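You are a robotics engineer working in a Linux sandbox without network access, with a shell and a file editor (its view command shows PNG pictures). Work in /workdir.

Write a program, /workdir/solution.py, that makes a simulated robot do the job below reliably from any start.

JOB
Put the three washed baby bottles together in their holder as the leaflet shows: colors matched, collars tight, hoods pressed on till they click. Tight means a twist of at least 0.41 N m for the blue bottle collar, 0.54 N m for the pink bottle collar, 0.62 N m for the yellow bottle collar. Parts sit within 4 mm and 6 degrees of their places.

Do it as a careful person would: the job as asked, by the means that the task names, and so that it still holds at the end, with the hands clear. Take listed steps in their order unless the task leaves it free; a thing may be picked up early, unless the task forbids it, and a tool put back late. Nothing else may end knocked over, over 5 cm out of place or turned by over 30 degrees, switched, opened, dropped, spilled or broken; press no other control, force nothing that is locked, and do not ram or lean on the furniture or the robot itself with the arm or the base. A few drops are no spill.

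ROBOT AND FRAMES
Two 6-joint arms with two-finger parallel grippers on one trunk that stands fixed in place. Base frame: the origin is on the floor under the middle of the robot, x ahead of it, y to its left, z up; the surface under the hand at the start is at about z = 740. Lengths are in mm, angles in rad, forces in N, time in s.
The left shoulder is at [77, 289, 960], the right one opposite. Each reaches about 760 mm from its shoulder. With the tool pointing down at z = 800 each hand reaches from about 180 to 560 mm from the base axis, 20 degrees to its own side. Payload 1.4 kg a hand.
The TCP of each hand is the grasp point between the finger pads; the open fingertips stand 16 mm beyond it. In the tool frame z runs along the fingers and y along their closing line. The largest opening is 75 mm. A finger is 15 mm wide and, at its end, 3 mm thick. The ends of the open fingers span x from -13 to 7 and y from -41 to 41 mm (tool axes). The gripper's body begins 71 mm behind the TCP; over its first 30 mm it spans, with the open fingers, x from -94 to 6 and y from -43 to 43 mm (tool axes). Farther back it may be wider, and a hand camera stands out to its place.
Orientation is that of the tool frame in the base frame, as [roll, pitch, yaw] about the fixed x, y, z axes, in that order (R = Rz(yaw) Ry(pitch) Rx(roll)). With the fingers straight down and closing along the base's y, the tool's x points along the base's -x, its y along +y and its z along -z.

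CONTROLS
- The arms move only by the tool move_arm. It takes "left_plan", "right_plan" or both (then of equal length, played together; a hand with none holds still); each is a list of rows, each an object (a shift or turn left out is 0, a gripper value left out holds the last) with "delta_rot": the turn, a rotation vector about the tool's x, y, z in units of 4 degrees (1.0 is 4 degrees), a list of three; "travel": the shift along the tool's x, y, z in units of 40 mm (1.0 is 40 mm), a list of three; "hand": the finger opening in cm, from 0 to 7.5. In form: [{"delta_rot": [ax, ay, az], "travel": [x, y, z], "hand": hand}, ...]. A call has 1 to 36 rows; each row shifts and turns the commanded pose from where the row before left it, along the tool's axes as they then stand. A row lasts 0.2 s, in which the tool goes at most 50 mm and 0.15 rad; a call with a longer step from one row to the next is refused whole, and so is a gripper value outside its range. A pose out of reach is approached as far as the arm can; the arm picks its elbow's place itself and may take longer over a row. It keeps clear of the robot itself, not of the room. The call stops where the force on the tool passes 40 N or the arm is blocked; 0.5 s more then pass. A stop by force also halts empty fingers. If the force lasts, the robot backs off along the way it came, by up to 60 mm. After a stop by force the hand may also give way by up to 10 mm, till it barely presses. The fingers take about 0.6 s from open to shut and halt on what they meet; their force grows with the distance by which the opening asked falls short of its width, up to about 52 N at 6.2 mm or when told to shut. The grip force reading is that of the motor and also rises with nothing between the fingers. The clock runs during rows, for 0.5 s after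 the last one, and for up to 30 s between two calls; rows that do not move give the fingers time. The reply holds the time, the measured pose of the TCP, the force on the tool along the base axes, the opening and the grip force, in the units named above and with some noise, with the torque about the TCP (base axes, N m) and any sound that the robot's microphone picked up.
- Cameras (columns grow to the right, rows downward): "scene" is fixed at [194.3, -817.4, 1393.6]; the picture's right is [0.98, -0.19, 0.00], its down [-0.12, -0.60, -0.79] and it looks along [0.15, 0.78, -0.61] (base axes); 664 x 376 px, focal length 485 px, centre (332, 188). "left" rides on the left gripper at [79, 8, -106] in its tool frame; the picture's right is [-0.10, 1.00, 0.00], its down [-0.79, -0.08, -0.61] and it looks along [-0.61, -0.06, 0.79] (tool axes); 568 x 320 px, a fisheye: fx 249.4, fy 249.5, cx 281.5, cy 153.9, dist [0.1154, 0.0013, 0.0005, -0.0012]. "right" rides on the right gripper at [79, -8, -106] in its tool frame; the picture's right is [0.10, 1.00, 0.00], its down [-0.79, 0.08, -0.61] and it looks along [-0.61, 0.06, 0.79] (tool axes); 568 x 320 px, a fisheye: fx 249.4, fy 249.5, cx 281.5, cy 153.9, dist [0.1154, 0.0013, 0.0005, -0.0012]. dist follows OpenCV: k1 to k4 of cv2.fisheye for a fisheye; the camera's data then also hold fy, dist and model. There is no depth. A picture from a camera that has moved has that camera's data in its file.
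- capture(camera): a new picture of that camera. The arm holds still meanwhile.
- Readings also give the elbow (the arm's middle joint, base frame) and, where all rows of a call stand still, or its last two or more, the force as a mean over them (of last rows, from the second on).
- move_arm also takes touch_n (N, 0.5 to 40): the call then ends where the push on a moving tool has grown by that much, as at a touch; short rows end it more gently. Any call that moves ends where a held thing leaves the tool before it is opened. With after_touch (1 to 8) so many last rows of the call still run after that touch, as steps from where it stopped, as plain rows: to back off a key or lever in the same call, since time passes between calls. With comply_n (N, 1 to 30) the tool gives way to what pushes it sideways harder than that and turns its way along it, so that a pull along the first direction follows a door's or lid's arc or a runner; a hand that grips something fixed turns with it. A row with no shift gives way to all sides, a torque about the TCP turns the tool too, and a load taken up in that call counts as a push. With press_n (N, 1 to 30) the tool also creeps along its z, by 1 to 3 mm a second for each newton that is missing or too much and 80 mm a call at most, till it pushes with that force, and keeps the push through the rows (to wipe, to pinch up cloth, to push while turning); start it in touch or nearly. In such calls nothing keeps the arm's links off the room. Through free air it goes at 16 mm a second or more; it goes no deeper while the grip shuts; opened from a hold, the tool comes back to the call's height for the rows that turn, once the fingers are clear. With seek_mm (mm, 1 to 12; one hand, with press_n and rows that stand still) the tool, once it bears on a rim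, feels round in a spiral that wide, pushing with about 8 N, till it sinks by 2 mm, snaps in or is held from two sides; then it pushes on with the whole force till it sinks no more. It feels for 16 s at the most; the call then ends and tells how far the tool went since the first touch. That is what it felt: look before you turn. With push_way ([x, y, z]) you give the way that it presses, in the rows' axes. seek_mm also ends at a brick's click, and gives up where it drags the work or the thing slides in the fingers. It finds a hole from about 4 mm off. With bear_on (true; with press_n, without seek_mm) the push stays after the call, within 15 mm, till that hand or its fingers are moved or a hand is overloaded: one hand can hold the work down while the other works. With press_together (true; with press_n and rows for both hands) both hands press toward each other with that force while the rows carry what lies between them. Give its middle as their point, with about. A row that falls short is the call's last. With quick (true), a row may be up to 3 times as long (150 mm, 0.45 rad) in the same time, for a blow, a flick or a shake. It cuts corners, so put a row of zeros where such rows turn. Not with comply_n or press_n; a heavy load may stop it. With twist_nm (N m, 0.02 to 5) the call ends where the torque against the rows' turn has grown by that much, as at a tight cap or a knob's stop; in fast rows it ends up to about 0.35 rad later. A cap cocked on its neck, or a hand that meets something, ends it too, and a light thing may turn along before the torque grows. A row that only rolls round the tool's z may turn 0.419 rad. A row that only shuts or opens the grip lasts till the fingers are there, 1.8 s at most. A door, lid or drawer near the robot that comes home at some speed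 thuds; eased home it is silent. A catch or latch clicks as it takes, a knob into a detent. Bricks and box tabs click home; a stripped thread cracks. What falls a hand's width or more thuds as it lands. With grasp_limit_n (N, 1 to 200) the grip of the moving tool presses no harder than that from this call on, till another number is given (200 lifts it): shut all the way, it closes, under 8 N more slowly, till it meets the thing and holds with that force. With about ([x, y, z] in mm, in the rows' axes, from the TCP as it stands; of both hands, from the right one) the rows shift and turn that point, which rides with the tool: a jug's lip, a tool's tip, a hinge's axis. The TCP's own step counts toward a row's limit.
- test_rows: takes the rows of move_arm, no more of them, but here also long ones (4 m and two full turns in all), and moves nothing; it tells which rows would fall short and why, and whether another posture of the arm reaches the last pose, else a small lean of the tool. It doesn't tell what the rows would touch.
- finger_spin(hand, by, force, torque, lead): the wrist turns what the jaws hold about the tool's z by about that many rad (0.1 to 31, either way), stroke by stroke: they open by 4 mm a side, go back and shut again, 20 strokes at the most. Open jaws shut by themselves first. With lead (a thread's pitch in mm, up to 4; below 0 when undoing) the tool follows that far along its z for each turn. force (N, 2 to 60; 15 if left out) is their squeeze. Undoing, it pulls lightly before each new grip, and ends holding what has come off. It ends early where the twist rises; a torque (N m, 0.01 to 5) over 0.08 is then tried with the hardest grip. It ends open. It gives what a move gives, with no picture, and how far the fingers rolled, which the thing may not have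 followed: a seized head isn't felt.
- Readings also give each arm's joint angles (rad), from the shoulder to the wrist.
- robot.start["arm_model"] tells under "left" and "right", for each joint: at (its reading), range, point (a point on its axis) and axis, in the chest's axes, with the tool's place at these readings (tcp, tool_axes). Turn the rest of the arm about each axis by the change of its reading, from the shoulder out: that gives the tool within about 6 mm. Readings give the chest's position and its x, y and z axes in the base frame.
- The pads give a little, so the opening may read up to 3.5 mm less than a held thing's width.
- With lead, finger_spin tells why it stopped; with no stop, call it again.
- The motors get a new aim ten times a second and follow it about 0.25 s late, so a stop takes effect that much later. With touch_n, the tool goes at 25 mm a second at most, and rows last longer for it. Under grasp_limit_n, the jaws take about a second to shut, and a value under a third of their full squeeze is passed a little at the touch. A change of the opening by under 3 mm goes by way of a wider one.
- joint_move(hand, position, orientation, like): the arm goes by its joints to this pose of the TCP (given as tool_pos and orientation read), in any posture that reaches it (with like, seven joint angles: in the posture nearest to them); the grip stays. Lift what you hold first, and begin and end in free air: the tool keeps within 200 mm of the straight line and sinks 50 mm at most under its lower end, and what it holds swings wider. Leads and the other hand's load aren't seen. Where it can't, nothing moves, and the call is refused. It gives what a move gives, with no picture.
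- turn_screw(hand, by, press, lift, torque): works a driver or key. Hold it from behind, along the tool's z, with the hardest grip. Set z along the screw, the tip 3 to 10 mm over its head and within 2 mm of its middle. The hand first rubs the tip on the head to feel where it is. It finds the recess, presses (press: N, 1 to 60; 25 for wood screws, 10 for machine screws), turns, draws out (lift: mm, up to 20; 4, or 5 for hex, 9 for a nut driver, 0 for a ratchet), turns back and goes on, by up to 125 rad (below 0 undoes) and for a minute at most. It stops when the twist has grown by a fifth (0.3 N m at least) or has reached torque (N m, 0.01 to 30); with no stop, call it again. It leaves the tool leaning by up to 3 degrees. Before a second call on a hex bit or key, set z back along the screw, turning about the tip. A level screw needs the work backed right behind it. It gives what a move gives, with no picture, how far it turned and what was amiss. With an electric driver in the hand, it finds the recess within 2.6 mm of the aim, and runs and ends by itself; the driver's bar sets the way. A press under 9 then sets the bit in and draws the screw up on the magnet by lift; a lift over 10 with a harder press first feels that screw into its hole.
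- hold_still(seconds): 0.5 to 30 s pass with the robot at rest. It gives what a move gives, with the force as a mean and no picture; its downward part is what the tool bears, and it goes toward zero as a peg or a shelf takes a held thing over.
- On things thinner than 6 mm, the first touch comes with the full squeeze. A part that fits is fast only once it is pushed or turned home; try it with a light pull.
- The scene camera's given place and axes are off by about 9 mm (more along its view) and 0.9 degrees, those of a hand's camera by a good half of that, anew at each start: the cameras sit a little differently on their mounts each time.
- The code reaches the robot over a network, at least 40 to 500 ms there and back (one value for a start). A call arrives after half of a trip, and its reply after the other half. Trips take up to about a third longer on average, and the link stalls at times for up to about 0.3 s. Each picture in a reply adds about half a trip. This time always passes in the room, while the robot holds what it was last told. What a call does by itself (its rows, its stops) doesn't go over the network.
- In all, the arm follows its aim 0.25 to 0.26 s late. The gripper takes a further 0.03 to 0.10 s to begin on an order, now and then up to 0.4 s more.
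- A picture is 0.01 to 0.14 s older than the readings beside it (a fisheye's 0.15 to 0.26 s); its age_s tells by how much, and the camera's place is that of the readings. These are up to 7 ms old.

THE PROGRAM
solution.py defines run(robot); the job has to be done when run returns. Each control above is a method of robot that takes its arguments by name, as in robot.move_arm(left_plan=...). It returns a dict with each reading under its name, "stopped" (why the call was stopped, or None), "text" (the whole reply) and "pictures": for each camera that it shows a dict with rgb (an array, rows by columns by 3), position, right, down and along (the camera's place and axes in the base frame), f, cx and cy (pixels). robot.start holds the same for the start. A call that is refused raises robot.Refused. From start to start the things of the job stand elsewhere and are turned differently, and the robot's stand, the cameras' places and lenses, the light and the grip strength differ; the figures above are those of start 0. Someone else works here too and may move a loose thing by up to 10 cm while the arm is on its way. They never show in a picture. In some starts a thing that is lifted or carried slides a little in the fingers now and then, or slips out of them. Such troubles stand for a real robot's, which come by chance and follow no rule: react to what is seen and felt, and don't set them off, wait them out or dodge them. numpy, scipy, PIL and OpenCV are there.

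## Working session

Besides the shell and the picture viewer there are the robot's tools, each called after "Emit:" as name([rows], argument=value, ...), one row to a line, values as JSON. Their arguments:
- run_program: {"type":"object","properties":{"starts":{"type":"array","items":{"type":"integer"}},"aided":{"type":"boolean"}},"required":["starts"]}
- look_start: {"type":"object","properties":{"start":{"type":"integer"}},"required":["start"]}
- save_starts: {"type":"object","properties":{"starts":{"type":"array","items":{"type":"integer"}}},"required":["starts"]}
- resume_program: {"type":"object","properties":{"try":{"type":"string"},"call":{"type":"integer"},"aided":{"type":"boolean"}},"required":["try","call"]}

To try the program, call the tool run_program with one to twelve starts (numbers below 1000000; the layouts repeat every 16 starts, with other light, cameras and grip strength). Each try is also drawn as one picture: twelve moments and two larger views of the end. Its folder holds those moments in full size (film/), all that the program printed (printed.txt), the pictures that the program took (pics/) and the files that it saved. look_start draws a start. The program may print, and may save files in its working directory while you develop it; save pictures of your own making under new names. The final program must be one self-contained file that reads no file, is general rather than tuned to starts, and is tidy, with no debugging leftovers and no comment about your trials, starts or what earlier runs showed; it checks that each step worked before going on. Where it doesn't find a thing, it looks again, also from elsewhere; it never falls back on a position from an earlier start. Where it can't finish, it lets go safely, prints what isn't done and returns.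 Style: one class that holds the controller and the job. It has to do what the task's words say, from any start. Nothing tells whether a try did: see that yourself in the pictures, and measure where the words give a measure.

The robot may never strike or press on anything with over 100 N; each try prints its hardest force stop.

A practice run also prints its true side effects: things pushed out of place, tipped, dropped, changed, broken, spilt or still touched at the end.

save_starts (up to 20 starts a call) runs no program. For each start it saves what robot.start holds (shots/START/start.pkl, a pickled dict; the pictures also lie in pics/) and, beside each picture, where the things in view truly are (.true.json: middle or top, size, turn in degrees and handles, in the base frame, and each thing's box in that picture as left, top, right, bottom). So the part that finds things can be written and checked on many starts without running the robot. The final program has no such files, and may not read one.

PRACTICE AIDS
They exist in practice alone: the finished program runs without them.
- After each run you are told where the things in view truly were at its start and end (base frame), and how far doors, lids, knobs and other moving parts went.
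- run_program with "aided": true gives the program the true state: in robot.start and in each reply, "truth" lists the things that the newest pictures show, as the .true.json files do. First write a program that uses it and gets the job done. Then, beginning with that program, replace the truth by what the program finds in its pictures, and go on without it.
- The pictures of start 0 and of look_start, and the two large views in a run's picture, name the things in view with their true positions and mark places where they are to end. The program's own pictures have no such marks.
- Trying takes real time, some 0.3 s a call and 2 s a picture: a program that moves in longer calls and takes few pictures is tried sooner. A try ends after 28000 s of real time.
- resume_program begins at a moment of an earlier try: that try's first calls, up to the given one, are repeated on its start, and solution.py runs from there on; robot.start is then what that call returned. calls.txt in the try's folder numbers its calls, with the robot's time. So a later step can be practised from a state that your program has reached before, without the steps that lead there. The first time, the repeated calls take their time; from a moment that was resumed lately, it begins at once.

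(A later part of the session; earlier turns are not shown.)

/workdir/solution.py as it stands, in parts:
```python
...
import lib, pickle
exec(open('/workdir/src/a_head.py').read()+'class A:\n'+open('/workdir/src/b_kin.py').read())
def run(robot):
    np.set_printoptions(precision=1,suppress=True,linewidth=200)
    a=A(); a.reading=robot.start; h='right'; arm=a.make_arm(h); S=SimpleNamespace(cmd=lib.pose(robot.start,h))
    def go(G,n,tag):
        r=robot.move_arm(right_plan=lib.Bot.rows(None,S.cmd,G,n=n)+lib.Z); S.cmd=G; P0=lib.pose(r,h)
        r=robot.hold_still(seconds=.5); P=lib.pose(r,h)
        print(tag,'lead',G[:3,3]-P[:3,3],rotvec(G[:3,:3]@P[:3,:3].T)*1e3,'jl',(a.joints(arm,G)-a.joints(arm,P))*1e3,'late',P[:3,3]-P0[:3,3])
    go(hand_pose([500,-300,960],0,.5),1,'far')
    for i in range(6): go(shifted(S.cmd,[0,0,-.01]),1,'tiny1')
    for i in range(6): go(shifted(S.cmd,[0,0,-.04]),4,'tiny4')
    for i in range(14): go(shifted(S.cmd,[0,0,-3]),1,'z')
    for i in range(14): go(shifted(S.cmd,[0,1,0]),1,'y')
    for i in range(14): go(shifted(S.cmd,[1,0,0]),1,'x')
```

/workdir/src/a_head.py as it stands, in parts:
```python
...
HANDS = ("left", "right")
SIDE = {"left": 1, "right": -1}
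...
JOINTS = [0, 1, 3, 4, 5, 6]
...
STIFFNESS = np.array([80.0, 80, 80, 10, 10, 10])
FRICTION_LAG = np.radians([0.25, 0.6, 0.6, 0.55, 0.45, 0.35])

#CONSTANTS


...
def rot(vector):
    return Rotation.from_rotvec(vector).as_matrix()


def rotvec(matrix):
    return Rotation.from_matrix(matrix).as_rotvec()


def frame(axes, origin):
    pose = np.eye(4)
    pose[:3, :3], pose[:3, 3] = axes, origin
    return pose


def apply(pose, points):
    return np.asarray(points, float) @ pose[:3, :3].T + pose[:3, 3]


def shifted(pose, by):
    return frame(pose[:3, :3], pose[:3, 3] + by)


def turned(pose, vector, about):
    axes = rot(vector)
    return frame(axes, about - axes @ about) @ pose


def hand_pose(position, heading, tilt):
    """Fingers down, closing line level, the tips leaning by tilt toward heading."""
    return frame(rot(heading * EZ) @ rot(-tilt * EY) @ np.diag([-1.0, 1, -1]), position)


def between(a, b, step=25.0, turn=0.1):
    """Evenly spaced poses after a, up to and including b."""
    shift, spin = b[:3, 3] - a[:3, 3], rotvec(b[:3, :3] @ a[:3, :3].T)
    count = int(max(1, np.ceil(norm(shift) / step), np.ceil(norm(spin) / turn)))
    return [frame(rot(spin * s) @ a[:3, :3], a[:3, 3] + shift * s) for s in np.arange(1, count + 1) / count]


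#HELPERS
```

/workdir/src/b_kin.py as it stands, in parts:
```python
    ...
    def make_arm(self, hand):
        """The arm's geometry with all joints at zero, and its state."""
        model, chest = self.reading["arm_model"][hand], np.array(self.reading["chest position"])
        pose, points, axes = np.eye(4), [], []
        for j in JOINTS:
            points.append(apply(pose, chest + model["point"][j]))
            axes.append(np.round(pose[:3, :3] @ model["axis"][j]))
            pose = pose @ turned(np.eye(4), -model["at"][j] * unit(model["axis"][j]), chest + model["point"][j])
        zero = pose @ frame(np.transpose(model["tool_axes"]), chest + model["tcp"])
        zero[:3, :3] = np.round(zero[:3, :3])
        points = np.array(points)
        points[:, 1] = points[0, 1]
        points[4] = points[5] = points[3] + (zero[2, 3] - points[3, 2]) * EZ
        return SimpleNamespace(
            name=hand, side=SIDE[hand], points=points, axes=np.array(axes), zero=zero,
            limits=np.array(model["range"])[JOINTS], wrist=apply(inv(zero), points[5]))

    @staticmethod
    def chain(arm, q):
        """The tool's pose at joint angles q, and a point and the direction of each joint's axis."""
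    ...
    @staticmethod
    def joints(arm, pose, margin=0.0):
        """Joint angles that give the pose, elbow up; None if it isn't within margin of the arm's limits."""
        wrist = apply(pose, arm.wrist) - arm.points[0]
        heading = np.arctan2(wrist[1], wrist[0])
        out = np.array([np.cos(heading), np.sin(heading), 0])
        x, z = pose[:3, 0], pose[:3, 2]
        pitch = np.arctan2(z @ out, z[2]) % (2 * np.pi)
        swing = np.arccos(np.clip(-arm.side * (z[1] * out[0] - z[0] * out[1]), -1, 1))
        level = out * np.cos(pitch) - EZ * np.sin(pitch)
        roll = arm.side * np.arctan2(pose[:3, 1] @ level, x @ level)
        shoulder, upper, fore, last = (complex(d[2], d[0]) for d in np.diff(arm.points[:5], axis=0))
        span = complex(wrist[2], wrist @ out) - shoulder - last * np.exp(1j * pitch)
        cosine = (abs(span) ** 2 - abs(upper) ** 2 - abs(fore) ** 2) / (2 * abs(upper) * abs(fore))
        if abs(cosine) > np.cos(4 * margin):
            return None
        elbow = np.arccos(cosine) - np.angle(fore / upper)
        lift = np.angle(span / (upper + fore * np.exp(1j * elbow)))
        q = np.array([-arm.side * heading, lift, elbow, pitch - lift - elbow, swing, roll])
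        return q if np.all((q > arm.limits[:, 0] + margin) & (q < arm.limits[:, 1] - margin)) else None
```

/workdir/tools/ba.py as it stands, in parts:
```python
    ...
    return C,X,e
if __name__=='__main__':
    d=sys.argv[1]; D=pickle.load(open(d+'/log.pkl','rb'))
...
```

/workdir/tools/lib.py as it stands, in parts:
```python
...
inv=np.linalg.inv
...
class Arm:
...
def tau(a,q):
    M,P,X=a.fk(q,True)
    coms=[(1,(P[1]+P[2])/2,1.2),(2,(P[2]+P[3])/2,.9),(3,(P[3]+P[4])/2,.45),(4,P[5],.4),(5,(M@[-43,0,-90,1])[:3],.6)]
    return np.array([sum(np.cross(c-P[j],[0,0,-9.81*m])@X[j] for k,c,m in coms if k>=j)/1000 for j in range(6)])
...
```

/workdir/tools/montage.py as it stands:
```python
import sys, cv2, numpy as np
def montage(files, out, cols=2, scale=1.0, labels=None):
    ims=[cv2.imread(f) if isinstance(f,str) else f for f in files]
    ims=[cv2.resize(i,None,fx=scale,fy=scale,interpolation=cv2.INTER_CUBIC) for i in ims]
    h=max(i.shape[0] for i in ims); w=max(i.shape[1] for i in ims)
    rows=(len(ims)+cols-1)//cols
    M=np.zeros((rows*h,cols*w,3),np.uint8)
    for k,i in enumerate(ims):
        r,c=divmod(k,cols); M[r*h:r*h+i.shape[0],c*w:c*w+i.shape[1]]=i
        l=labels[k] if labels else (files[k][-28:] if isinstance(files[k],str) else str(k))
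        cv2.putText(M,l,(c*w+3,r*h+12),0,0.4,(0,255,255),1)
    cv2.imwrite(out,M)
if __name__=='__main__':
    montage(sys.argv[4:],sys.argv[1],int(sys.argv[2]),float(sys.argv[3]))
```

```bash
cd /workdir
python - <<'E'
s=open('src/a_head.py').read()
s=s.replace("FRICTION_LAG = np.radians([0.25, 0.6, 0.6, 0.55, 0.45, 0.35])\n","""FRICTION_LAG = np.array([4.0, 11, 10, 9, 6, 6]) / 1000
GEAR_PLAY = 0.003
LINK_WEIGHTS = np.array([0.0, 12, 9, 4.5, 4, 6])

# An arm's errors: shift and turn of its base; per joint an offset, a sag per N m and the play of
# its gear; shift and turn of the camera on its mount. Expected values and their spreads.
ERROR_MEAN = np.r_[np.zeros(12), np.radians([0, 0.05, 0.04, 0.5, 1, 0, -0.15, -0.03, 0, 0, -0.07, -0.04]),
                   np.zeros(6)]
ERROR_SPREAD = np.r_[15, 10, 8, np.radians([0.7, 1, 0.5, 0.3, 0.6, 0.6, 3, 1.5, 3]),
                     np.radians([0.001, 0.03, 0.03, 0.4, 0.5, 0.3, 0.05, 0.04, 0.03, 0.04, 0.05, 0.05]),
                     5, 5, 5, np.radians([0.4, 0.4, 0.4])]
JITTER = np.radians([0.08, 0.03, 0.03, 0.05, 0.06, 0.06])

# Where the right hand looks from (x, y, z, heading, tilt, lean to the side); the left mirrors it.
SURVEY = [(300, -330, 940, -0.3, -0.25, 0), (430, -280, 930, -0.8, 0.3, 0.2), (570, -340, 925, -0.1, 0.55, 0),
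          (500, -400, 930, 1.1, 0.45, 0), (480, -220, 930, 1.5, 0.35, -0.2), (590, -170, 925, 0.3, 0.7, 0),
          (450, -120, 930, 0.1, 0.2, 0.25), (310, -130, 950, 1.0, 0.0, 0), (320, -200, 1000, 0.0, -0.2, -0.2),
          (320, -400, 980, 0.7, 0.3, 0)]
""")
s=s.replace('''    """Evenly spaced poses after a, up to and including b."""''','''    """Poses after a, up to and including b, that start and end gently."""''')
s=s.replace('''    count = int(max(1, np.ceil(norm(shift) / step), np.ceil(norm(spin) / turn)))
    return [frame(rot(spin * s) @ a[:3, :3], a[:3, 3] + shift * s) for s in np.arange(1, count + 1) / count]
''','''    count = int(np.ceil(1.3 * max(norm(shift) / step, norm(spin) / turn, 0.1)))
    even = np.arange(1, count + 1) / count
    return [frame(rot(spin * s) @ a[:3, :3], a[:3, 3] + shift * s)
            for s in even - 0.1 * np.sin(2 * np.pi * even)]


def nudge(twist):
    return frame(rot(twist[3:]), twist[:3])


def carry(lever):
    """Maps a body's small shift and turn at one point to those at a point that lies lever farther."""
    matrix = np.eye(6)
    matrix[:3, 3:] = np.cross(np.eye(3), lever).T
    return matrix


def both(axes):
    return np.kron(np.eye(2), axes)
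''').replace("step=25.0, turn=0.1","step=40.0, turn=0.13")
s=s.replace("#HELPERS\n","#HELPERS\n")
open('src/a_head.py','w').write(s)
s=open('src/b_kin.py').read()
s=s.replace('''        return SimpleNamespace(
            name=hand, side=SIDE[hand], points=points, axes=np.array(axes), zero=zero,
            limits=np.array(model["range"])[JOINTS], wrist=apply(inv(zero), points[5]))
''','''        arm = SimpleNamespace(
            name=hand, side=SIDE[hand], points=points, axes=np.array(axes), zero=zero,
            limits=np.array(model["range"])[JOINTS], wrist=apply(inv(zero), points[5]),
            errors=self.add_unknowns(ERROR_MEAN, ERROR_SPREAD), jitter=self.add_unknowns(np.zeros(6), JITTER),
            play=np.zeros(6), bias=np.zeros(6), held=None)
        arm.aim = self.read_pose(hand)
        arm.q = self.joints(arm, arm.aim)
        arm.mount = inv(arm.aim) @ self.read_camera(self.reading["pictures"][hand])
        return arm
''')
s=s.replace('''    def joints(arm, pose, margin=0.0):
        """Joint angles that give the pose, elbow up; None if it isn't within margin of the arm's limits."""''','''    def joints(arm, pose):
        """Joint angles that give the pose, elbow up; the arm is straight where the pose is too far."""''')
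s=s.replace('''        if abs(cosine) > np.cos(4 * margin):
            return None
        elbow = np.arccos(cosine) - np.angle(fore / upper)''','''        elbow = np.arccos(np.clip(cosine, -1, 1)) - np.angle(fore / upper)''')
s=s.replace('''        q = np.array([-arm.side * heading, lift, elbow, pitch - lift - elbow, swing, roll])
        return q if np.all((q > arm.limits[:, 0] + margin) & (q < arm.limits[:, 1] - margin)) else None
''','''        return np.array([-arm.side * heading, lift, elbow, pitch - lift - elbow, swing, roll])

    def loads(self, arm, q):
        """Roughly the torque of the arm's own weight on each joint, in N m."""
        tool, points, lines = self.chain(arm, q)
        centres = np.vstack([(points[:4] + points[1:5]) / 2, points[5], apply(tool, [-43, 0, -90])])
        weights = LINK_WEIGHTS[:, None]
        levers = np.cumsum((centres * weights)[::-1], 0)[::-1] - np.cumsum(weights[::-1], 0)[::-1] * points
        return (levers[:, 0] * lines[:, 1] - levers[:, 1] * lines[:, 0]) / 1000

    def base(self, arm):
        error = self.mean[arm.errors]
        return shifted(turned(np.eye(4), error[3:6], arm.points[0]), error[:3])

    def joint_errors(self, arm, loads, play, jitter):
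        offset, sag, gear = self.mean[arm.errors[6:24]].reshape(3, 6)
        return offset + sag * loads + gear * play + self.mean[jitter]

    def posture(self, arm, q=None):
        q = arm.q if q is None else q
        return SimpleNamespace(arm=arm, q=q, loads=self.loads(arm, q), play=arm.play, jitter=arm.jitter)

    def true_tool(self, posture):
        """Where the tool truly is in a posture, and how its shift and turn depend on the unknowns."""
        arm, base = posture.arm, self.base(posture.arm)
        tool, points, lines = self.chain(
            arm, posture.q + self.joint_errors(arm, posture.loads, posture.play, posture.jitter))
        by_joint = both(base[:3, :3]) @ np.vstack([np.cross(lines, tool[:3, 3] - points).T, lines.T])
        tool = base @ tool
        slope = np.zeros((6, len(self.mean)))
        slope[:, arm.errors[:24]] = np.hstack([
            carry(tool[:3, 3] - arm.points[0]), by_joint, by_joint * posture.loads, by_joint * posture.play])
        slope[:, posture.jitter] = by_joint
        return tool, slope

    def true_camera(self, posture):
        arm = posture.arm
        tool, slope = self.true_tool(posture)
        camera = tool @ arm.mount @ nudge(self.mean[arm.errors[24:]])
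        slope = carry(camera[:3, 3] - tool[:3, 3]) @ slope
        slope[:, arm.errors[24:]] = both(camera[:3, :3])
        return camera, slope

    def tool(self, arm):
        return self.true_tool(self.posture(arm))[0]

    def solve(self, arm, goal):
        """The joint readings, gear play aside, at which the tool truly is at goal."""
        q = self.joints(arm, inv(self.base(arm)) @ goal)
        return q - self.joint_errors(arm, self.loads(arm, q - self.mean[arm.errors[6:12]]), 0, arm.jitter)

    def leeway(self, arm, goal):
        """How far the joints stay from their limits and the elbow from being straight at goal."""
        q = self.joints(arm, inv(self.base(arm)) @ goal) - self.mean[arm.errors[6:12]]
        return min((q - arm.limits[:, 0]).min(), (arm.limits[:, 1] - q).min(), (q[2] - 0.25) / 4)
''')
open('src/b_kin.py','w').write(s)
E
cat > src/a_init.py <<'E'
class Unfinished(Exception):
    """A step of the job that could not be done."""


class BottleAssembler:
    """Controller and job. One Kalman filter holds the arms' errors and the poses of all parts."""

    def __init__(self, robot):
        self.robot = robot
        self.reading = robot.start
        self.mean, self.cov = np.zeros(0), np.zeros((0, 0))
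        self.arms = {hand: self.make_arm(hand) for hand in HANDS}
        self.parts = []

    # ---------------------------------------------------------------- filter

    def add_unknowns(self, mean, spread):
        size = len(self.mean)
        self.mean = np.r_[self.mean, mean]
        self.cov = np.pad(self.cov, (0, len(mean)))
        self.cov[size:, size:] = np.diag(np.square(spread))
        return np.arange(size, len(self.mean))

    def learn(self, slope, surprise, noise):
        """Takes in a measurement that exceeds its prediction by surprise."""
        shared = self.cov @ slope.T
        gain = shared @ inv(slope @ shared + noise)
        self.mean = self.mean + gain @ surprise
        self.cov = self.cov - gain @ shared.T
        self.cov = (self.cov + self.cov.T) / 2

E
cat > src/c_motion.py <<'E'
    # ---------------------------------------------------------------- motion

    def read(self, arm, name):
        return np.array(self.reading[f"{arm.name}_{name}"])

    def read_pose(self, hand):
        axes = Rotation.from_euler("xyz", self.reading[f"{hand}_orientation"]).as_matrix()
        return frame(axes, self.reading[f"{hand}_tool_pos"])

    def take_reading(self, reply):
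        self.reading = reply
        for arm in self.arms.values():
            q = self.joints(arm, self.read_pose(arm.name))
            arm.play = np.clip(arm.play + (q - arm.q) / GEAR_PLAY, -1, 1)
            arm.q = q

    def send(self, aims, **options):
        """Plays commanded poses, a list for each hand; a number among them sets the opening."""
        plans = {}
        for hand, steps in aims.items():
            arm, rows = self.arms[hand], []
            for step in steps:
                if np.isscalar(step):
                    rows.append({"hand": step / 10})
                    continue
                shift, spin = step[:3, 3] - arm.aim[:3, 3], rotvec(arm.aim[:3, :3].T @ step[:3, :3])
                count = int(max(norm(shift) / 49, norm(spin) / 0.148)) + 1
                for i in range(count):
                    axes = arm.aim[:3, :3] @ rot(spin * i / count)
                    rows.append({"travel": (shift @ axes / count / 40).tolist(),
                                 "delta_rot": (np.degrees(spin) / count / 4).tolist()})
                arm.aim = step
            plans[hand] = rows
        length = max(map(len, plans.values()))
        for first in range(0, length, 36):
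            reply = self.robot.move_arm(**options, **{
                f"{hand}_plan": (rows + [{"travel": [0, 0, 0]}] * (length - len(rows)))[first:first + 36]
                for hand, rows in plans.items()})
            self.take_reading(reply)
            if reply["stopped"]:
                for hand in plans:
                    self.arms[hand].aim = self.read_pose(hand)
                    self.arms[hand].bias = np.zeros(6)
                return False
        return True

    def lead(self, arm):
        """How far each joint's command lies ahead of the joint."""
        return self.joints(arm, arm.aim) - arm.q - arm.bias

    def aims_along(self, arm, path):
        """Commanded poses that take the tool along true poses in spite of friction and gear play."""
        gear = self.mean[arm.errors[18:24]]
        links, lead, play, aims = arm.q + gear * arm.play, self.lead(arm), arm.play, []
        for pose in path:
            change = self.solve(arm, pose) - links
            tool, points, lines = self.chain(arm, links)
            by_joint = np.cross(lines, tool[:3, 3] - points).T
            idle = change * (abs(change) < [0, 0, 0, 0.005, 0.005, 0.005])
            change += np.r_[np.linalg.solve(by_joint[:, :3], by_joint @ idle), 0, 0, 0] - idle
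            way = np.sign(change) * (abs(change) > 0.0005)
            links = links + change * abs(way)
            lead = np.where(way, way * np.clip(way * lead, 0.8 * FRICTION_LAG, 2.5 * FRICTION_LAG), lead)
            play = np.where(way, way, play)
            aims.append(self.chain(arm, links - gear * play + lead + arm.bias)[0])
        return aims

    def move_hands(self, goals, step=40.0, turn=0.13):
        """Takes each hand through its true poses in free air; False if something stopped it."""
        aims, before = {}, {}
        for hand, poses in goals.items():
            arm = self.arms[hand]
            path = [self.tool(arm)]
            for pose in poses:
                path += between(path[-1], pose, step, turn)
            aims[hand] = self.aims_along(arm, path[1:])
            before[hand] = self.solve(arm, path[-1]) - self.solve(arm, path[max(0, len(path) - 3)])
        if not self.send({hand: steps + steps[-1:] for hand, steps in aims.items()}):
            return False
        for hand, last in before.items():
            arm = self.arms[hand]
            ran = abs(last) > 0.01
            arm.bias += 0.4 * ran * (self.lead(arm) - np.sign(last) * FRICTION_LAG)
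            arm.play = np.where(ran, np.sign(last), arm.play)
        return True

    def move(self, arm, *poses, **pace):
        return self.move_hands({arm.name: poses}, **pace)

    def settle(self, arm, goal, within=0.7, tries=4):
        for _ in range(tries):
            if norm(self.tool(arm)[:3, 3] - goal[:3, 3]) < within or not self.move(arm, goal, step=6):
                break

    def grip(self, arm, opening):
        self.send({arm.name: [opening]})
        return float(self.read(arm, "gripper_width"))

E
cat > src/d_pictures.py <<'E'
    # ---------------------------------------------------------------- pictures

    @staticmethod
    def read_camera(picture):
        u, _, vt = np.linalg.svd(np.transpose([picture["right"], picture["down"], picture["along"]]))
        return frame(u @ vt, picture["position"])

    def look(self, arm):
        """A new picture from the hand's camera, with the postures of both arms."""
        picture = self.robot.capture(camera=arm.name)["pictures"][arm.name]
        arm.jitter = self.add_unknowns(np.zeros(6), JITTER)
        postures = {hand: self.posture(each) for hand, each in self.arms.items()}
        postures[arm.name] = self.posture(arm, self.joints(arm, self.read_camera(picture) @ inv(arm.mount)))
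        return SimpleNamespace(
            arm=arm, postures=postures, posture=postures[arm.name], rgb=np.ascontiguousarray(picture["rgb"]),
            openings={hand: float(self.read(each, "gripper_width")) for hand, each in self.arms.items()},
            focal=np.array([picture["f"], picture["fy"]]), centre=np.array([picture["cx"], picture["cy"]]),
            bend=np.r_[picture["dist"][::-1], 1], mount=inv(self.read_pose(arm.name)) @ self.read_camera(picture))

    def survey(self):
        views = []
        for x, y, z, heading, tilt, lean in SURVEY:
            goals = {}
            for hand, arm in self.arms.items():
                goal = hand_pose([x, -arm.side * y, z], -arm.side * heading, tilt) @ nudge(np.r_[0, 0, 0, arm.side * lean, 0, 0])
                goals[hand] = [goal]
            self.move_hands(goals)
            self.take_reading(self.robot.hold_still(seconds=0.5))
            views += [self.look(arm) for arm in self.arms.values()]
        return views

E
cat > tools/build.py <<'E'
import re,os
D='/workdir/src/'
def build():
    s=open(D+'a_head.py').read()
    for tag,f in(('#CONSTANTS\n','a_const.py'),('#HELPERS\n','a_help.py')):
        s=s.replace(tag,open(D+f).read() if os.path.exists(D+f) else '')
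    s=s.rstrip('\n')+'\n\n\n'+open(D+'a_init.py').read()
    for f in sorted(os.listdir(D)):
        if re.match(r'[b-z]_.*\.py$',f): s+=open(D+f).read()
    s=s.rstrip('\n')+'\n\n\ndef run(robot):\n    BottleAssembler(robot).run()\n'
    open(D+'main.py','w').write(s); return s
if __name__=='__main__': print(len(build().split('\n')),'lines')
E
cat > tools/dev.py <<'E'
"""dev harness: recording / replaying robots"""
import sys; sys.path[:0]=['/workdir/tools','/workdir/src']
import pickle, time, numpy as np
np.set_printoptions(precision=2,suppress=True,linewidth=190)
class Rec:
    def __init__(s,robot): s.r=robot; s.start=robot.start; s.Refused=robot.Refused; s.log=[]; s.truth=robot.start.get('truth')
    def __getattr__(s,n):
        def f(**k):
            t=time.time(); r=getattr(s.r,n)(**k); s.log.append((n,k,r,time.time()-t))
            if r.get('truth'): s.truth=r['truth']
            return r
        return f
    def save(s,f='rec.pkl'): pickle.dump((s.start,s.log),open(f,'wb'))
class Replay:
    class Refused(Exception): pass
    class End(BaseException): pass
    def __init__(s,d,i=0): s.start,s.all=pickle.load(open(d+'/rec.pkl','rb')); s.log=s.all[:i]; s.truth=s.start.get('truth')
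    def __getattr__(s,n):
        def f(**k):
            if len(s.log)>=len(s.all): raise s.End('log ended')
            e=s.all[len(s.log)]
            if e[0]!=n: raise s.End('call %d: %s, recorded %s'%(len(s.log),n,e[0]))
            s.log.append(e)
            if e[2].get('truth'): s.truth=e[2]['truth']
            return e[2]
        return f
E
python tools/build.py; cat > /tmp/t.py <<'E'
import sys; sys.path.insert(0,'/workdir/tools')
from dev import *
from main import *
import lib
class R: start=pickle.load(open('/workdir/shots/0/start.pkl','rb'))
a=BottleAssembler(R); arm=a.arms['right']; print(a.loads(arm,arm.q), lib.tau(lib.Arm(R.start,'right'),arm.q))
prev=None
for x,y,z,heading,tilt,lean in SURVEY:
    G=hand_pose([x,y,z],heading,tilt)@nudge(np.r_[0,0,0,-lean,0,0])
    print(a.solve(arm,G),round(a.leeway(arm,G),2),None if prev is None else round(min(a.leeway(arm,p) for p in between(prev,G)),2),(G@arm.mount)[:3,3]); prev=G
E
python /tmp/t.py
```

```text
376 lines
[ 0.    6.09  4.78  0.01  0.01 -0.  ] [ 0.    6.07  4.78  0.09  0.01 -0.  ]
[-0.17  0.29  1.72  1.38  1.54  0.13] 0.16 None [ 248.2  -321.86 1062.39]
[0.   0.18 1.82 0.77 1.64 0.76] 0.39 0.19 [ 334.99 -222.92 1003.78]
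[-0.08  0.61  1.28  0.68  1.58  0.02] 0.26 0.26 [ 445.92 -335.12  973.05]
[-0.29  0.67  1.1   1.27  1.12 -1.38] 0.21 0.21 [ 452.94 -509.06  990.18]
[ 0.17  0.39  1.55  0.9   1.29 -1.25] 0.33 0.23 [ 458.5  -330.48 1001.14]
[ 0.23  0.62  1.32  0.48  1.53 -0.05] 0.27 0.27 [ 468.28 -215.53  953.99]
[0.33 0.54 1.32 1.01 1.37 0.23] 0.27 0.26 [ 354.9  -163.17 1012.59]
[ 0.65  0.27  1.63  1.24  1.57 -0.35] 0.3 0.27 [ 272.81 -201.85 1055.75]
[0.38 0.42 1.3  1.68 1.68 0.37] -0.14 -0.14 [ 261.94 -186.37 1119.05]
[-0.39 -0.03  1.83  1.19  1.3  -1.07] 0.34 -0.1 [ 242.09 -475.47 1057.22]
```

```bash
cd /workdir; sed -i 's/(320, -200, 1000, 0.0, -0.2, -0.2)/(340, -200, 980, 0.0, -0.05, -0.2)/' src/a_head.py; python tools/build.py; cat > solution.py <<'E'
import sys; sys.path.insert(0,'/workdir/tools')
from dev import *
from main import *
def run(robot):
    R=Rec(robot); a=BottleAssembler(R); t=time.time()
    try:
        a.survey(); R.save(); out=[]
        for h,p,tilt in(('right',[600,-150,930],.7),('left',[330,200,930],.4)):
            arm=a.arms[h]; G=hand_pose(p,-.3*arm.side,tilt)
            for d in ([0,0,0],[0,0,0],[2,3,0],[0,0,0],[0,0,-8],[0,0,-5],[0,0,-5],[0,0,-5],[0,-2,0],[0,0,0]):
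                G=shifted(G,d); a.move(arm,G,step=6 if out and out[-1][0]==h else 40); out.append((h,G[:3,3]-a.tool(arm)[:3,3]))
        pickle.dump(out,open('settle.pkl','wb'))
    finally: print(time.time()-t)
E
```

```text
376 lines
```

Emit:
run_program(starts=[0,2,6,7,9,12], aided=true)

```text
start 0: the program ran to its end; ended at 71 s after 60 calls; force stops 0; side effects: none; picture: runs/020_start0/film.png
truly, at the start (base frame, mm): bottle holder middle [501.0, -95.0, 758.0], turned -89.0 degrees; blue baby bottle middle [439.0, 88.0, 792.0], turned -38.0 degrees; bottle vent middle [370.0, -307.0, 789.0], turned -80.0 degrees; bottle nipple middle [220.0, 149.0, 758.0], turned 20.0 degrees; pink baby bottle middle [583.0, 171.0, 792.0], turned -73.0 degrees; bottle vent middle [427.0, -298.0, 789.0], turned -80.0 degrees; bottle nipple middle [597.0, -29.0, 758.0], turned 174.0 degrees; yellow baby bottle middle [342.0, -176.0, 792.0], turned 7.0 degrees; bottle vent middle [484.0, -288.0, 789.0], turned -80.0 degrees; bottle nipple middle [363.0, -389.0, 758.0], turned 122.0 degrees; blue bottle collar middle [268.0, -185.0, 750.0], turned -93.0 degrees; blue bottle hood middle [257.0, -358.0, 764.0], turned -27.0 degrees; pink bottle collar middle [308.0, 111.0, 750.0], turned -109.0 degrees; pink bottle hood middle [414.0, -114.0, 764.0], turned 4.0 degrees; yellow bottle collar middle [317.0, -15.0, 750.0], turned -86.0 degrees; yellow bottle hood middle [398.0, -20.0, 764.0], turned -25.0 degrees
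truly, at the end (base frame, mm): bottle holder middle [501.0, -95.0, 758.0], turned -89.0 degrees; blue baby bottle middle [439.0, 88.0, 792.0], turned -38.0 degrees; bottle vent middle [370.0, -307.0, 789.0], turned -80.0 degrees; bottle nipple middle [220.0, 149.0, 758.0], turned 20.0 degrees; pink baby bottle middle [583.0, 171.0, 792.0], turned -73.0 degrees; bottle vent middle [427.0, -298.0, 789.0], turned -80.0 degrees; bottle nipple middle [597.0, -29.0, 758.0], turned 174.0 degrees; yellow baby bottle middle [342.0, -176.0, 792.0], turned 7.0 degrees; bottle vent middle [484.0, -288.0, 789.0], turned -80.0 degrees; bottle nipple middle [363.0, -389.0, 758.0], turned 122.0 degrees; blue bottle collar middle [268.0, -185.0, 750.0], turned -93.0 degrees; blue bottle hood middle [257.0, -358.0, 764.0], turned -27.0 degrees; pink bottle collar middle [308.0, 111.0, 750.0], turned -109.0 degrees; pink bottle hood middle [414.0, -114.0, 764.0], turned 4.0 degrees; yellow bottle collar middle [317.0, -15.0, 750.0], turned -86.0 degrees; yellow bottle hood middle [398.0, -20.0, 764.0], turned -25.0 degrees
98.02128505706787

start 2: the program ran to its end; ended at 78 s after 60 calls; force stops 0; side effects: none; picture: runs/020_start2/film.png
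truly, at the start (base frame, mm): bottle holder middle [627.0, -174.0, 758.0], turned -90.0 degrees; blue baby bottle middle [468.0, -162.0, 792.0], turned 46.0 degrees; bottle vent middle [572.0, -414.0, 789.0], turned -84.0 degrees; bottle nipple middle [649.0, 17.0, 758.0], turned 169.0 degrees; pink baby bottle middle [618.0, 102.0, 792.0], turned -35.0 degrees; bottle vent middle [629.0, -408.0, 789.0], turned -84.0 degrees; bottle nipple middle [420.0, 114.0, 758.0], turned -152.0 degrees; yellow baby bottle middle [462.0, 41.0, 792.0], turned 103.0 degrees; bottle vent middle [687.0, -402.0, 789.0], turned -84.0 degrees; bottle nipple middle [398.0, -424.0, 758.0], turned 144.0 degrees; blue bottle collar middle [381.0, -161.0, 750.0], turned -83.0 degrees; blue bottle hood middle [473.0, -374.0, 764.0], turned -117.0 degrees; pink bottle collar middle [469.0, -42.0, 750.0], turned -81.0 degrees; pink bottle hood middle [467.0, -282.0, 764.0], turned 168.0 degrees; yellow bottle collar middle [375.0, -77.0, 750.0], turned -113.0 degrees; yellow bottle hood middle [395.0, -260.0, 764.0], turned 93.0 degrees
truly, at the end (base frame, mm): bottle holder middle [627.0, -174.0, 758.0], turned -90.0 degrees; blue baby bottle middle [468.0, -162.0, 792.0], turned 46.0 degrees; bottle vent middle [572.0, -414.0, 789.0], turned -84.0 degrees; bottle nipple middle [649.0, 17.0, 758.0], turned 169.0 degrees; pink baby bottle middle [618.0, 102.0, 792.0], turned -35.0 degrees; bottle vent middle [629.0, -408.0, 789.0], turned -84.0 degrees; bottle nipple middle [420.0, 114.0, 758.0], turned -152.0 degrees; yellow baby bottle middle [462.0, 41.0, 792.0], turned 103.0 degrees; bottle vent middle [687.0, -402.0, 789.0], turned -84.0 degrees; bottle nipple middle [398.0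, -424.0, 758.0], turned 144.0 degrees; blue bottle collar middle [381.0, -161.0, 750.0], turned -83.0 degrees; blue bottle hood middle [473.0, -374.0, 764.0], turned -117.0 degrees; pink bottle collar middle [469.0, -42.0, 750.0], turned -81.0 degrees; pink bottle hood middle [467.0, -282.0, 764.0], turned 168.0 degrees; yellow bottle collar middle [375.0, -77.0, 750.0], turned -113.0 degrees; yellow bottle hood middle [395.0, -260.0, 764.0], turned 93.0 degrees
99.23592519760132

start 6: the program ran to its end; ended at 66 s after 60 calls; force stops 0; side effects: none; picture: runs/020_start6/film.png
truly, at the start (base frame, mm): bottle holder middle [612.0, 44.0, 758.0], turned -85.0 degrees; blue baby bottle middle [486.0, 132.0, 792.0], turned -53.0 degrees; bottle vent middle [508.0, -312.0, 789.0], turned -92.0 degrees; bottle nipple middle [751.0, 194.0, 758.0], turned 42.0 degrees; pink baby bottle middle [529.0, 218.0, 792.0], turned -91.0 degrees; bottle vent middle [566.0, -313.0, 789.0], turned -92.0 degrees; bottle nipple middle [478.0, -9.0, 758.0], turned -154.0 degrees; yellow baby bottle middle [357.0, 218.0, 792.0], turned -141.0 degrees; bottle vent middle [624.0, -315.0, 789.0], turned -92.0 degrees; bottle nipple middle [326.0, -48.0, 758.0], turned 176.0 degrees; blue bottle collar middle [364.0, -122.0, 750.0], turned -87.0 degrees; blue bottle hood middle [589.0, -185.0, 764.0], turned 131.0 degrees; pink bottle collar middle [361.0, 112.0, 750.0], turned -76.0 degrees; pink bottle hood middle [507.0, -173.0, 764.0], turned -75.0 degrees; yellow bottle collar middle [374.0, 40.0, 750.0], turned -89.0 degrees; yellow bottle hood middle [484.0, -90.0, 764.0], turned -78.0 degrees
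truly, at the end (base frame, mm): bottle holder middle [612.0, 44.0, 758.0], turned -85.0 degrees; blue baby bottle middle [486.0, 132.0, 792.0], turned -53.0 degrees; bottle vent middle [508.0, -312.0, 789.0], turned -92.0 degrees; bottle nipple middle [751.0, 194.0, 758.0], turned 42.0 degrees; pink baby bottle middle [529.0, 218.0, 792.0], turned -91.0 degrees; bottle vent middle [566.0, -313.0, 789.0], turned -92.0 degrees; bottle nipple middle [478.0, -9.0, 758.0], turned -154.0 degrees; yellow baby bottle middle [357.0, 218.0, 792.0], turned -141.0 degrees; bottle vent middle [624.0, -315.0, 789.0], turned -92.0 degrees; bottle nipple middle [326.0, -48.0, 758.0], turned 176.0 degrees; blue bottle collar middle [364.0, -122.0, 750.0], turned -87.0 degrees; blue bottle hood middle [589.0, -185.0, 764.0], turned 131.0 degrees; pink bottle collar middle [361.0, 112.0, 750.0], turned -76.0 degrees; pink bottle hood middle [507.0, -173.0, 764.0], turned -75.0 degrees; yellow bottle collar middle [374.0, 40.0, 750.0], turned -89.0 degrees; yellow bottle hood middle [484.0, -90.0, 764.0], turned -78.0 degrees
95.09440922737122

start 7: the program ran to its end; ended at 73 s after 60 calls; force stops 0; side effects: none; picture: runs/020_start7/film.png
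truly, at the start (base frame, mm): bottle holder middle [503.0, -38.0, 758.0], turned 99.0 degrees; blue baby bottle middle [399.0, 317.0, 792.0], turned 98.0 degrees; bottle vent middle [440.0, -250.0, 789.0], turned -92.0 degrees; bottle nipple middle [364.0, -62.0, 758.0], turned -10.0 degrees; pink baby bottle middle [493.0, 180.0, 792.0], turned -98.0 degrees; bottle vent middle [498.0, -252.0, 789.0], turned -92.0 degrees; bottle nipple middle [408.0, 59.0, 758.0], turned -84.0 degrees; yellow baby bottle middle [366.0, 141.0, 792.0], turned -3.0 degrees; bottle vent middle [556.0, -255.0, 789.0], turned -92.0 degrees; bottle nipple middle [499.0, 249.0, 758.0], turned -152.0 degrees; blue bottle collar middle [259.0, -18.0, 750.0], turned -63.0 degrees; blue bottle hood middle [351.0, -225.0, 764.0], turned 120.0 degrees; pink bottle collar middle [261.0, 163.0, 750.0], turned -93.0 degrees; pink bottle hood middle [390.0, -142.0, 764.0], turned 82.0 degrees; yellow bottle collar middle [321.0, 56.0, 750.0], turned -92.0 degrees; yellow bottle hood middle [269.0, -141.0, 764.0], turned -101.0 degrees
truly, at the end (base frame, mm): bottle holder middle [503.0, -38.0, 758.0], turned 99.0 degrees; blue baby bottle middle [399.0, 317.0, 792.0], turned 98.0 degrees; bottle nipple middle [364.0, -62.0, 758.0], turned -10.0 degrees; pink baby bottle middle [493.0, 180.0, 792.0], turned -98.0 degrees; yellow baby bottle middle [366.0, 141.0, 792.0], turned -3.0 degrees; bottle vent middle [556.0, -255.0, 789.0], turned -92.0 degrees; bottle nipple middle [499.0, 249.0, 758.0], turned -152.0 degrees; blue bottle collar middle [259.0, -18.0, 750.0], turned -63.0 degrees; blue bottle hood middle [351.0, -225.0, 764.0], turned 120.0 degrees; pink bottle collar middle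 [261.0, 163.0, 750.0], turned -93.0 degrees; pink bottle hood middle [390.0, -142.0, 764.0], turned 82.0 degrees; yellow bottle collar middle [321.0, 56.0, 750.0], turned -92.0 degrees; yellow bottle hood middle [269.0, -141.0, 764.0], turned -101.0 degrees; leaflet middle [716.0, 1.0, 873.0], turned -88.0 degrees; vent drying stand middle [498.0, -252.0, 777.0], turned -2.0 degrees; pinion spindle middle [520.0, -334.0, 784.0], turned -90.0 degrees
96.41671252250671

start 9: the program ran to its end; ended at 96 s after 60 calls; force stops 0; side effects: none; picture: runs/020_start9/film.png
truly, at the start (base frame, mm): bottle holder middle [558.0, 81.0, 758.0], turned -56.0 degrees; blue baby bottle middle [720.0, 320.0, 792.0], turned 180.0 degrees; bottle vent middle [531.0, -200.0, 789.0], turned -94.0 degrees; bottle nipple middle [352.0, -42.0, 758.0], turned -82.0 degrees; pink baby bottle middle [640.0, 261.0, 792.0], turned 29.0 degrees; bottle vent middle [589.0, -204.0, 789.0], turned -94.0 degrees; bottle nipple middle [468.0, -216.0, 758.0], turned 174.0 degrees; yellow baby bottle middle [536.0, 274.0, 792.0], turned 43.0 degrees; bottle vent middle [647.0, -208.0, 789.0], turned -94.0 degrees; bottle nipple middle [405.0, 183.0, 758.0], turned -166.0 degrees; blue bottle collar middle [363.0, 21.0, 750.0], turned -101.0 degrees; blue bottle hood middle [382.0, -122.0, 764.0], turned 83.0 degrees; pink bottle collar middle [423.0, 315.0, 750.0], turned -93.0 degrees; pink bottle hood middle [485.0, -107.0, 764.0], turned 150.0 degrees; yellow bottle collar middle [409.0, 97.0, 750.0], turned -89.0 degrees; yellow bottle hood middle [390.0, -212.0, 764.0], turned 58.0 degrees
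truly, at the end (base frame, mm): bottle holder middle [558.0, 81.0, 758.0], turned -56.0 degrees; blue baby bottle middle [720.0, 320.0, 792.0], turned 180.0 degrees; bottle vent middle [531.0, -200.0, 789.0], turned -94.0 degrees; bottle nipple middle [352.0, -42.0, 758.0], turned -82.0 degrees; pink baby bottle middle [640.0, 261.0, 792.0], turned 29.0 degrees; bottle vent middle [589.0, -204.0, 789.0], turned -94.0 degrees; yellow baby bottle middle [536.0, 274.0, 792.0], turned 43.0 degrees; bottle vent middle [647.0, -208.0, 789.0], turned -94.0 degrees; bottle nipple middle [405.0, 183.0, 758.0], turned -166.0 degrees; blue bottle collar middle [363.0, 21.0, 750.0], turned -101.0 degrees; blue bottle hood middle [382.0, -122.0, 764.0], turned 83.0 degrees; pink bottle collar middle [423.0, 315.0, 750.0], turned -93.0 degrees; pink bottle hood middle [485.0, -107.0, 764.0], turned 150.0 degrees; yellow bottle collar middle [409.0, 97.0, 750.0], turned -89.0 degrees; yellow bottle hood middle [390.0, -212.0, 764.0], turned 58.0 degrees; vent drying stand middle [589.0, -204.0, 777.0], turned -4.0 degrees
115.47188210487366

start 12: the program ran to its end; ended at 65 s after 60 calls; force stops 0; side effects: none; picture: runs/020_start12/film.png
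truly, at the start (base frame, mm): bottle holder middle [530.0, -72.0, 758.0], turned -89.0 degrees; blue baby bottle middle [429.0, 149.0, 792.0], turned -177.0 degrees; bottle vent middle [497.0, -285.0, 789.0], turned -100.0 degrees; bottle nipple middle [256.0, -30.0, 758.0], turned 150.0 degrees; pink baby bottle middle [593.0, 186.0, 792.0], turned 47.0 degrees; bottle vent middle [554.0, -295.0, 789.0], turned -100.0 degrees; bottle nipple middle [623.0, 56.0, 758.0], turned 5.0 degrees; yellow baby bottle middle [340.0, 219.0, 792.0], turned -163.0 degrees; bottle vent middle [611.0, -306.0, 789.0], turned -100.0 degrees; bottle nipple middle [300.0, -220.0, 758.0], turned -31.0 degrees; blue bottle collar middle [391.0, -91.0, 750.0], turned -115.0 degrees; blue bottle hood middle [410.0, -274.0, 764.0], turned -175.0 degrees; pink bottle collar middle [434.0, 60.0, 750.0], turned -60.0 degrees; pink bottle hood middle [409.0, -181.0, 764.0], turned -122.0 degrees; yellow bottle collar middle [306.0, 50.0, 750.0], turned -105.0 degrees; yellow bottle hood middle [513.0, 132.0, 764.0], turned -92.0 degrees
truly, at the end (base frame, mm): bottle holder middle [530.0, -72.0, 758.0], turned -89.0 degrees; blue baby bottle middle [429.0, 149.0, 792.0], turned -177.0 degrees; bottle vent middle [497.0, -285.0, 789.0], turned -100.0 degrees; bottle nipple middle [256.0, -30.0, 758.0], turned 150.0 degrees; pink baby bottle middle [593.0, 186.0, 792.0], turned 47.0 degrees; bottle vent middle [554.0, -295.0, 789.0], turned -100.0 degrees; bottle nipple middle [623.0, 56.0, 758.0], turned 5.0 degrees; yellow baby bottle middle [340.0, 219.0, 792.0], turned -163.0 degrees; bottle vent middle [611.0, -306.0, 789.0], turned -100.0 degrees; bottle nipple middle [300.0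, -220.0, 758.0], turned -31.0 degrees; blue bottle collar middle [391.0, -91.0, 750.0], turned -115.0 degrees; blue bottle hood middle [410.0, -274.0, 764.0], turned -175.0 degrees; pink bottle collar middle [434.0, 60.0, 750.0], turned -60.0 degrees; pink bottle hood middle [409.0, -181.0, 764.0], turned -122.0 degrees; yellow bottle collar middle [306.0, 50.0, 750.0], turned -105.0 degrees; yellow bottle hood middle [513.0, 132.0, 764.0], turned -92.0 degrees
90.08636546134949
```

```bash
cd /workdir; cat > /tmp/t.py <<'E'
import sys; sys.path.insert(0,'/workdir/tools')
from dev import *
from montage import montage
np.set_printoptions(precision=1)
E=np.array([[e for h,e in pickle.load(open(f'runs/020_start{s}/settle.pkl','rb'))] for s in (0,2,6,7,9,12)])
for i in range(20): print(i,'mean',E[:,i].mean(0),'sd',E[:,i].std(0))
st,log=pickle.load(open('runs/020_start2/rec.pkl','rb'))
for n in('move_arm','hold_still','capture'): print(n,np.mean([e[3] for e in log if e[0]==n]))
ims=[list(e[2]['pictures'].values())[0]['rgb'][::-1,::-1,::-1].copy() for e in log if e[0]=='capture']
montage(ims,'view/a.png',4,.8,[str(i) for i in range(20)])
E
python /tmp/t.py; ls -la --time-style=full-iso runs/020_start*/rec.pkl
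```

```text
0 mean [-1.8 -0.6 -3.6] sd [1.1 0.4 1.1]
1 mean [-1.  -0.3 -0.8] sd [0.7 0.6 1.4]
2 mean [ 0.7  0.5 -0. ] sd [1.  1.1 2.8]
3 mean [-0.3 -0.7 -0.8] sd [0.7 0.7 1. ]
4 mean [-0.3 -0.4 -0.9] sd [1.3 0.6 2.1]
5 mean [ 0.   0.  -0.1] sd [1.1 0.4 2.1]
6 mean [0.1 0.4 0.1] sd [0.6 0.7 1. ]
7 mean [0.2 0.2 1.2] sd [0.5 0.6 1.7]
8 mean [ 0.1 -0.6  1.5] sd [1.2 0.7 1.8]
9 mean [0.1 0.3 1.9] sd [0.7 0.6 1.6]
10 mean [0.2 0.1 0.2] sd [1.  0.5 1.5]
11 mean [ 0.2 -0.2  0.7] sd [1.1 0.7 1.2]
12 mean [-0.1 -0.1  0.2] sd [0.8 0.6 1. ]
13 mean [-0.8  0.1 -0.7] sd [0.8 0.5 0.9]
14 mean [-0.2 -0.2 -0.3] sd [0.6 0.5 0.8]
15 mean [0.3 0.1 0.2] sd [0.6 0.4 0.6]
16 mean [ 0.4  0.1 -0.3] sd [0.5 0.2 1. ]
17 mean [ 0.1 -0.1 -0. ] sd [0.5 0.3 0.9]
18 mean [ 0.1 -0.1  1. ] sd [0.5 0.7 0.9]
19 mean [0.4 0.3 0.1] sd [0.6 0.7 1. ]
move_arm 2.31428120136261
hold_still 1.0983633041381835
capture 2.12178053855896
-rw-r--r-- 1 agent agent 12914452 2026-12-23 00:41:45.184792770 +0000 runs/020_start0/rec.pkl
-rw-r--r-- 1 agent agent 12914474 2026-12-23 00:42:13.072791518 +0000 runs/020_start12/rec.pkl
-rw-r--r-- 1 agent agent 12914045 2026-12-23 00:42:24.636790998 +0000 runs/020_start2/rec.pkl
-rw-r--r-- 1 agent agent 12914266 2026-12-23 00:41:43.468792847 +0000 runs/020_start6/rec.pkl
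-rw-r--r-- 1 agent agent 12914326 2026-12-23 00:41:50.776792519 +0000 runs/020_start7/rec.pkl
-rw-r--r-- 1 agent agent 12914425 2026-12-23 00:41:59.576792124 +0000 runs/020_start9/rec.pkl
```

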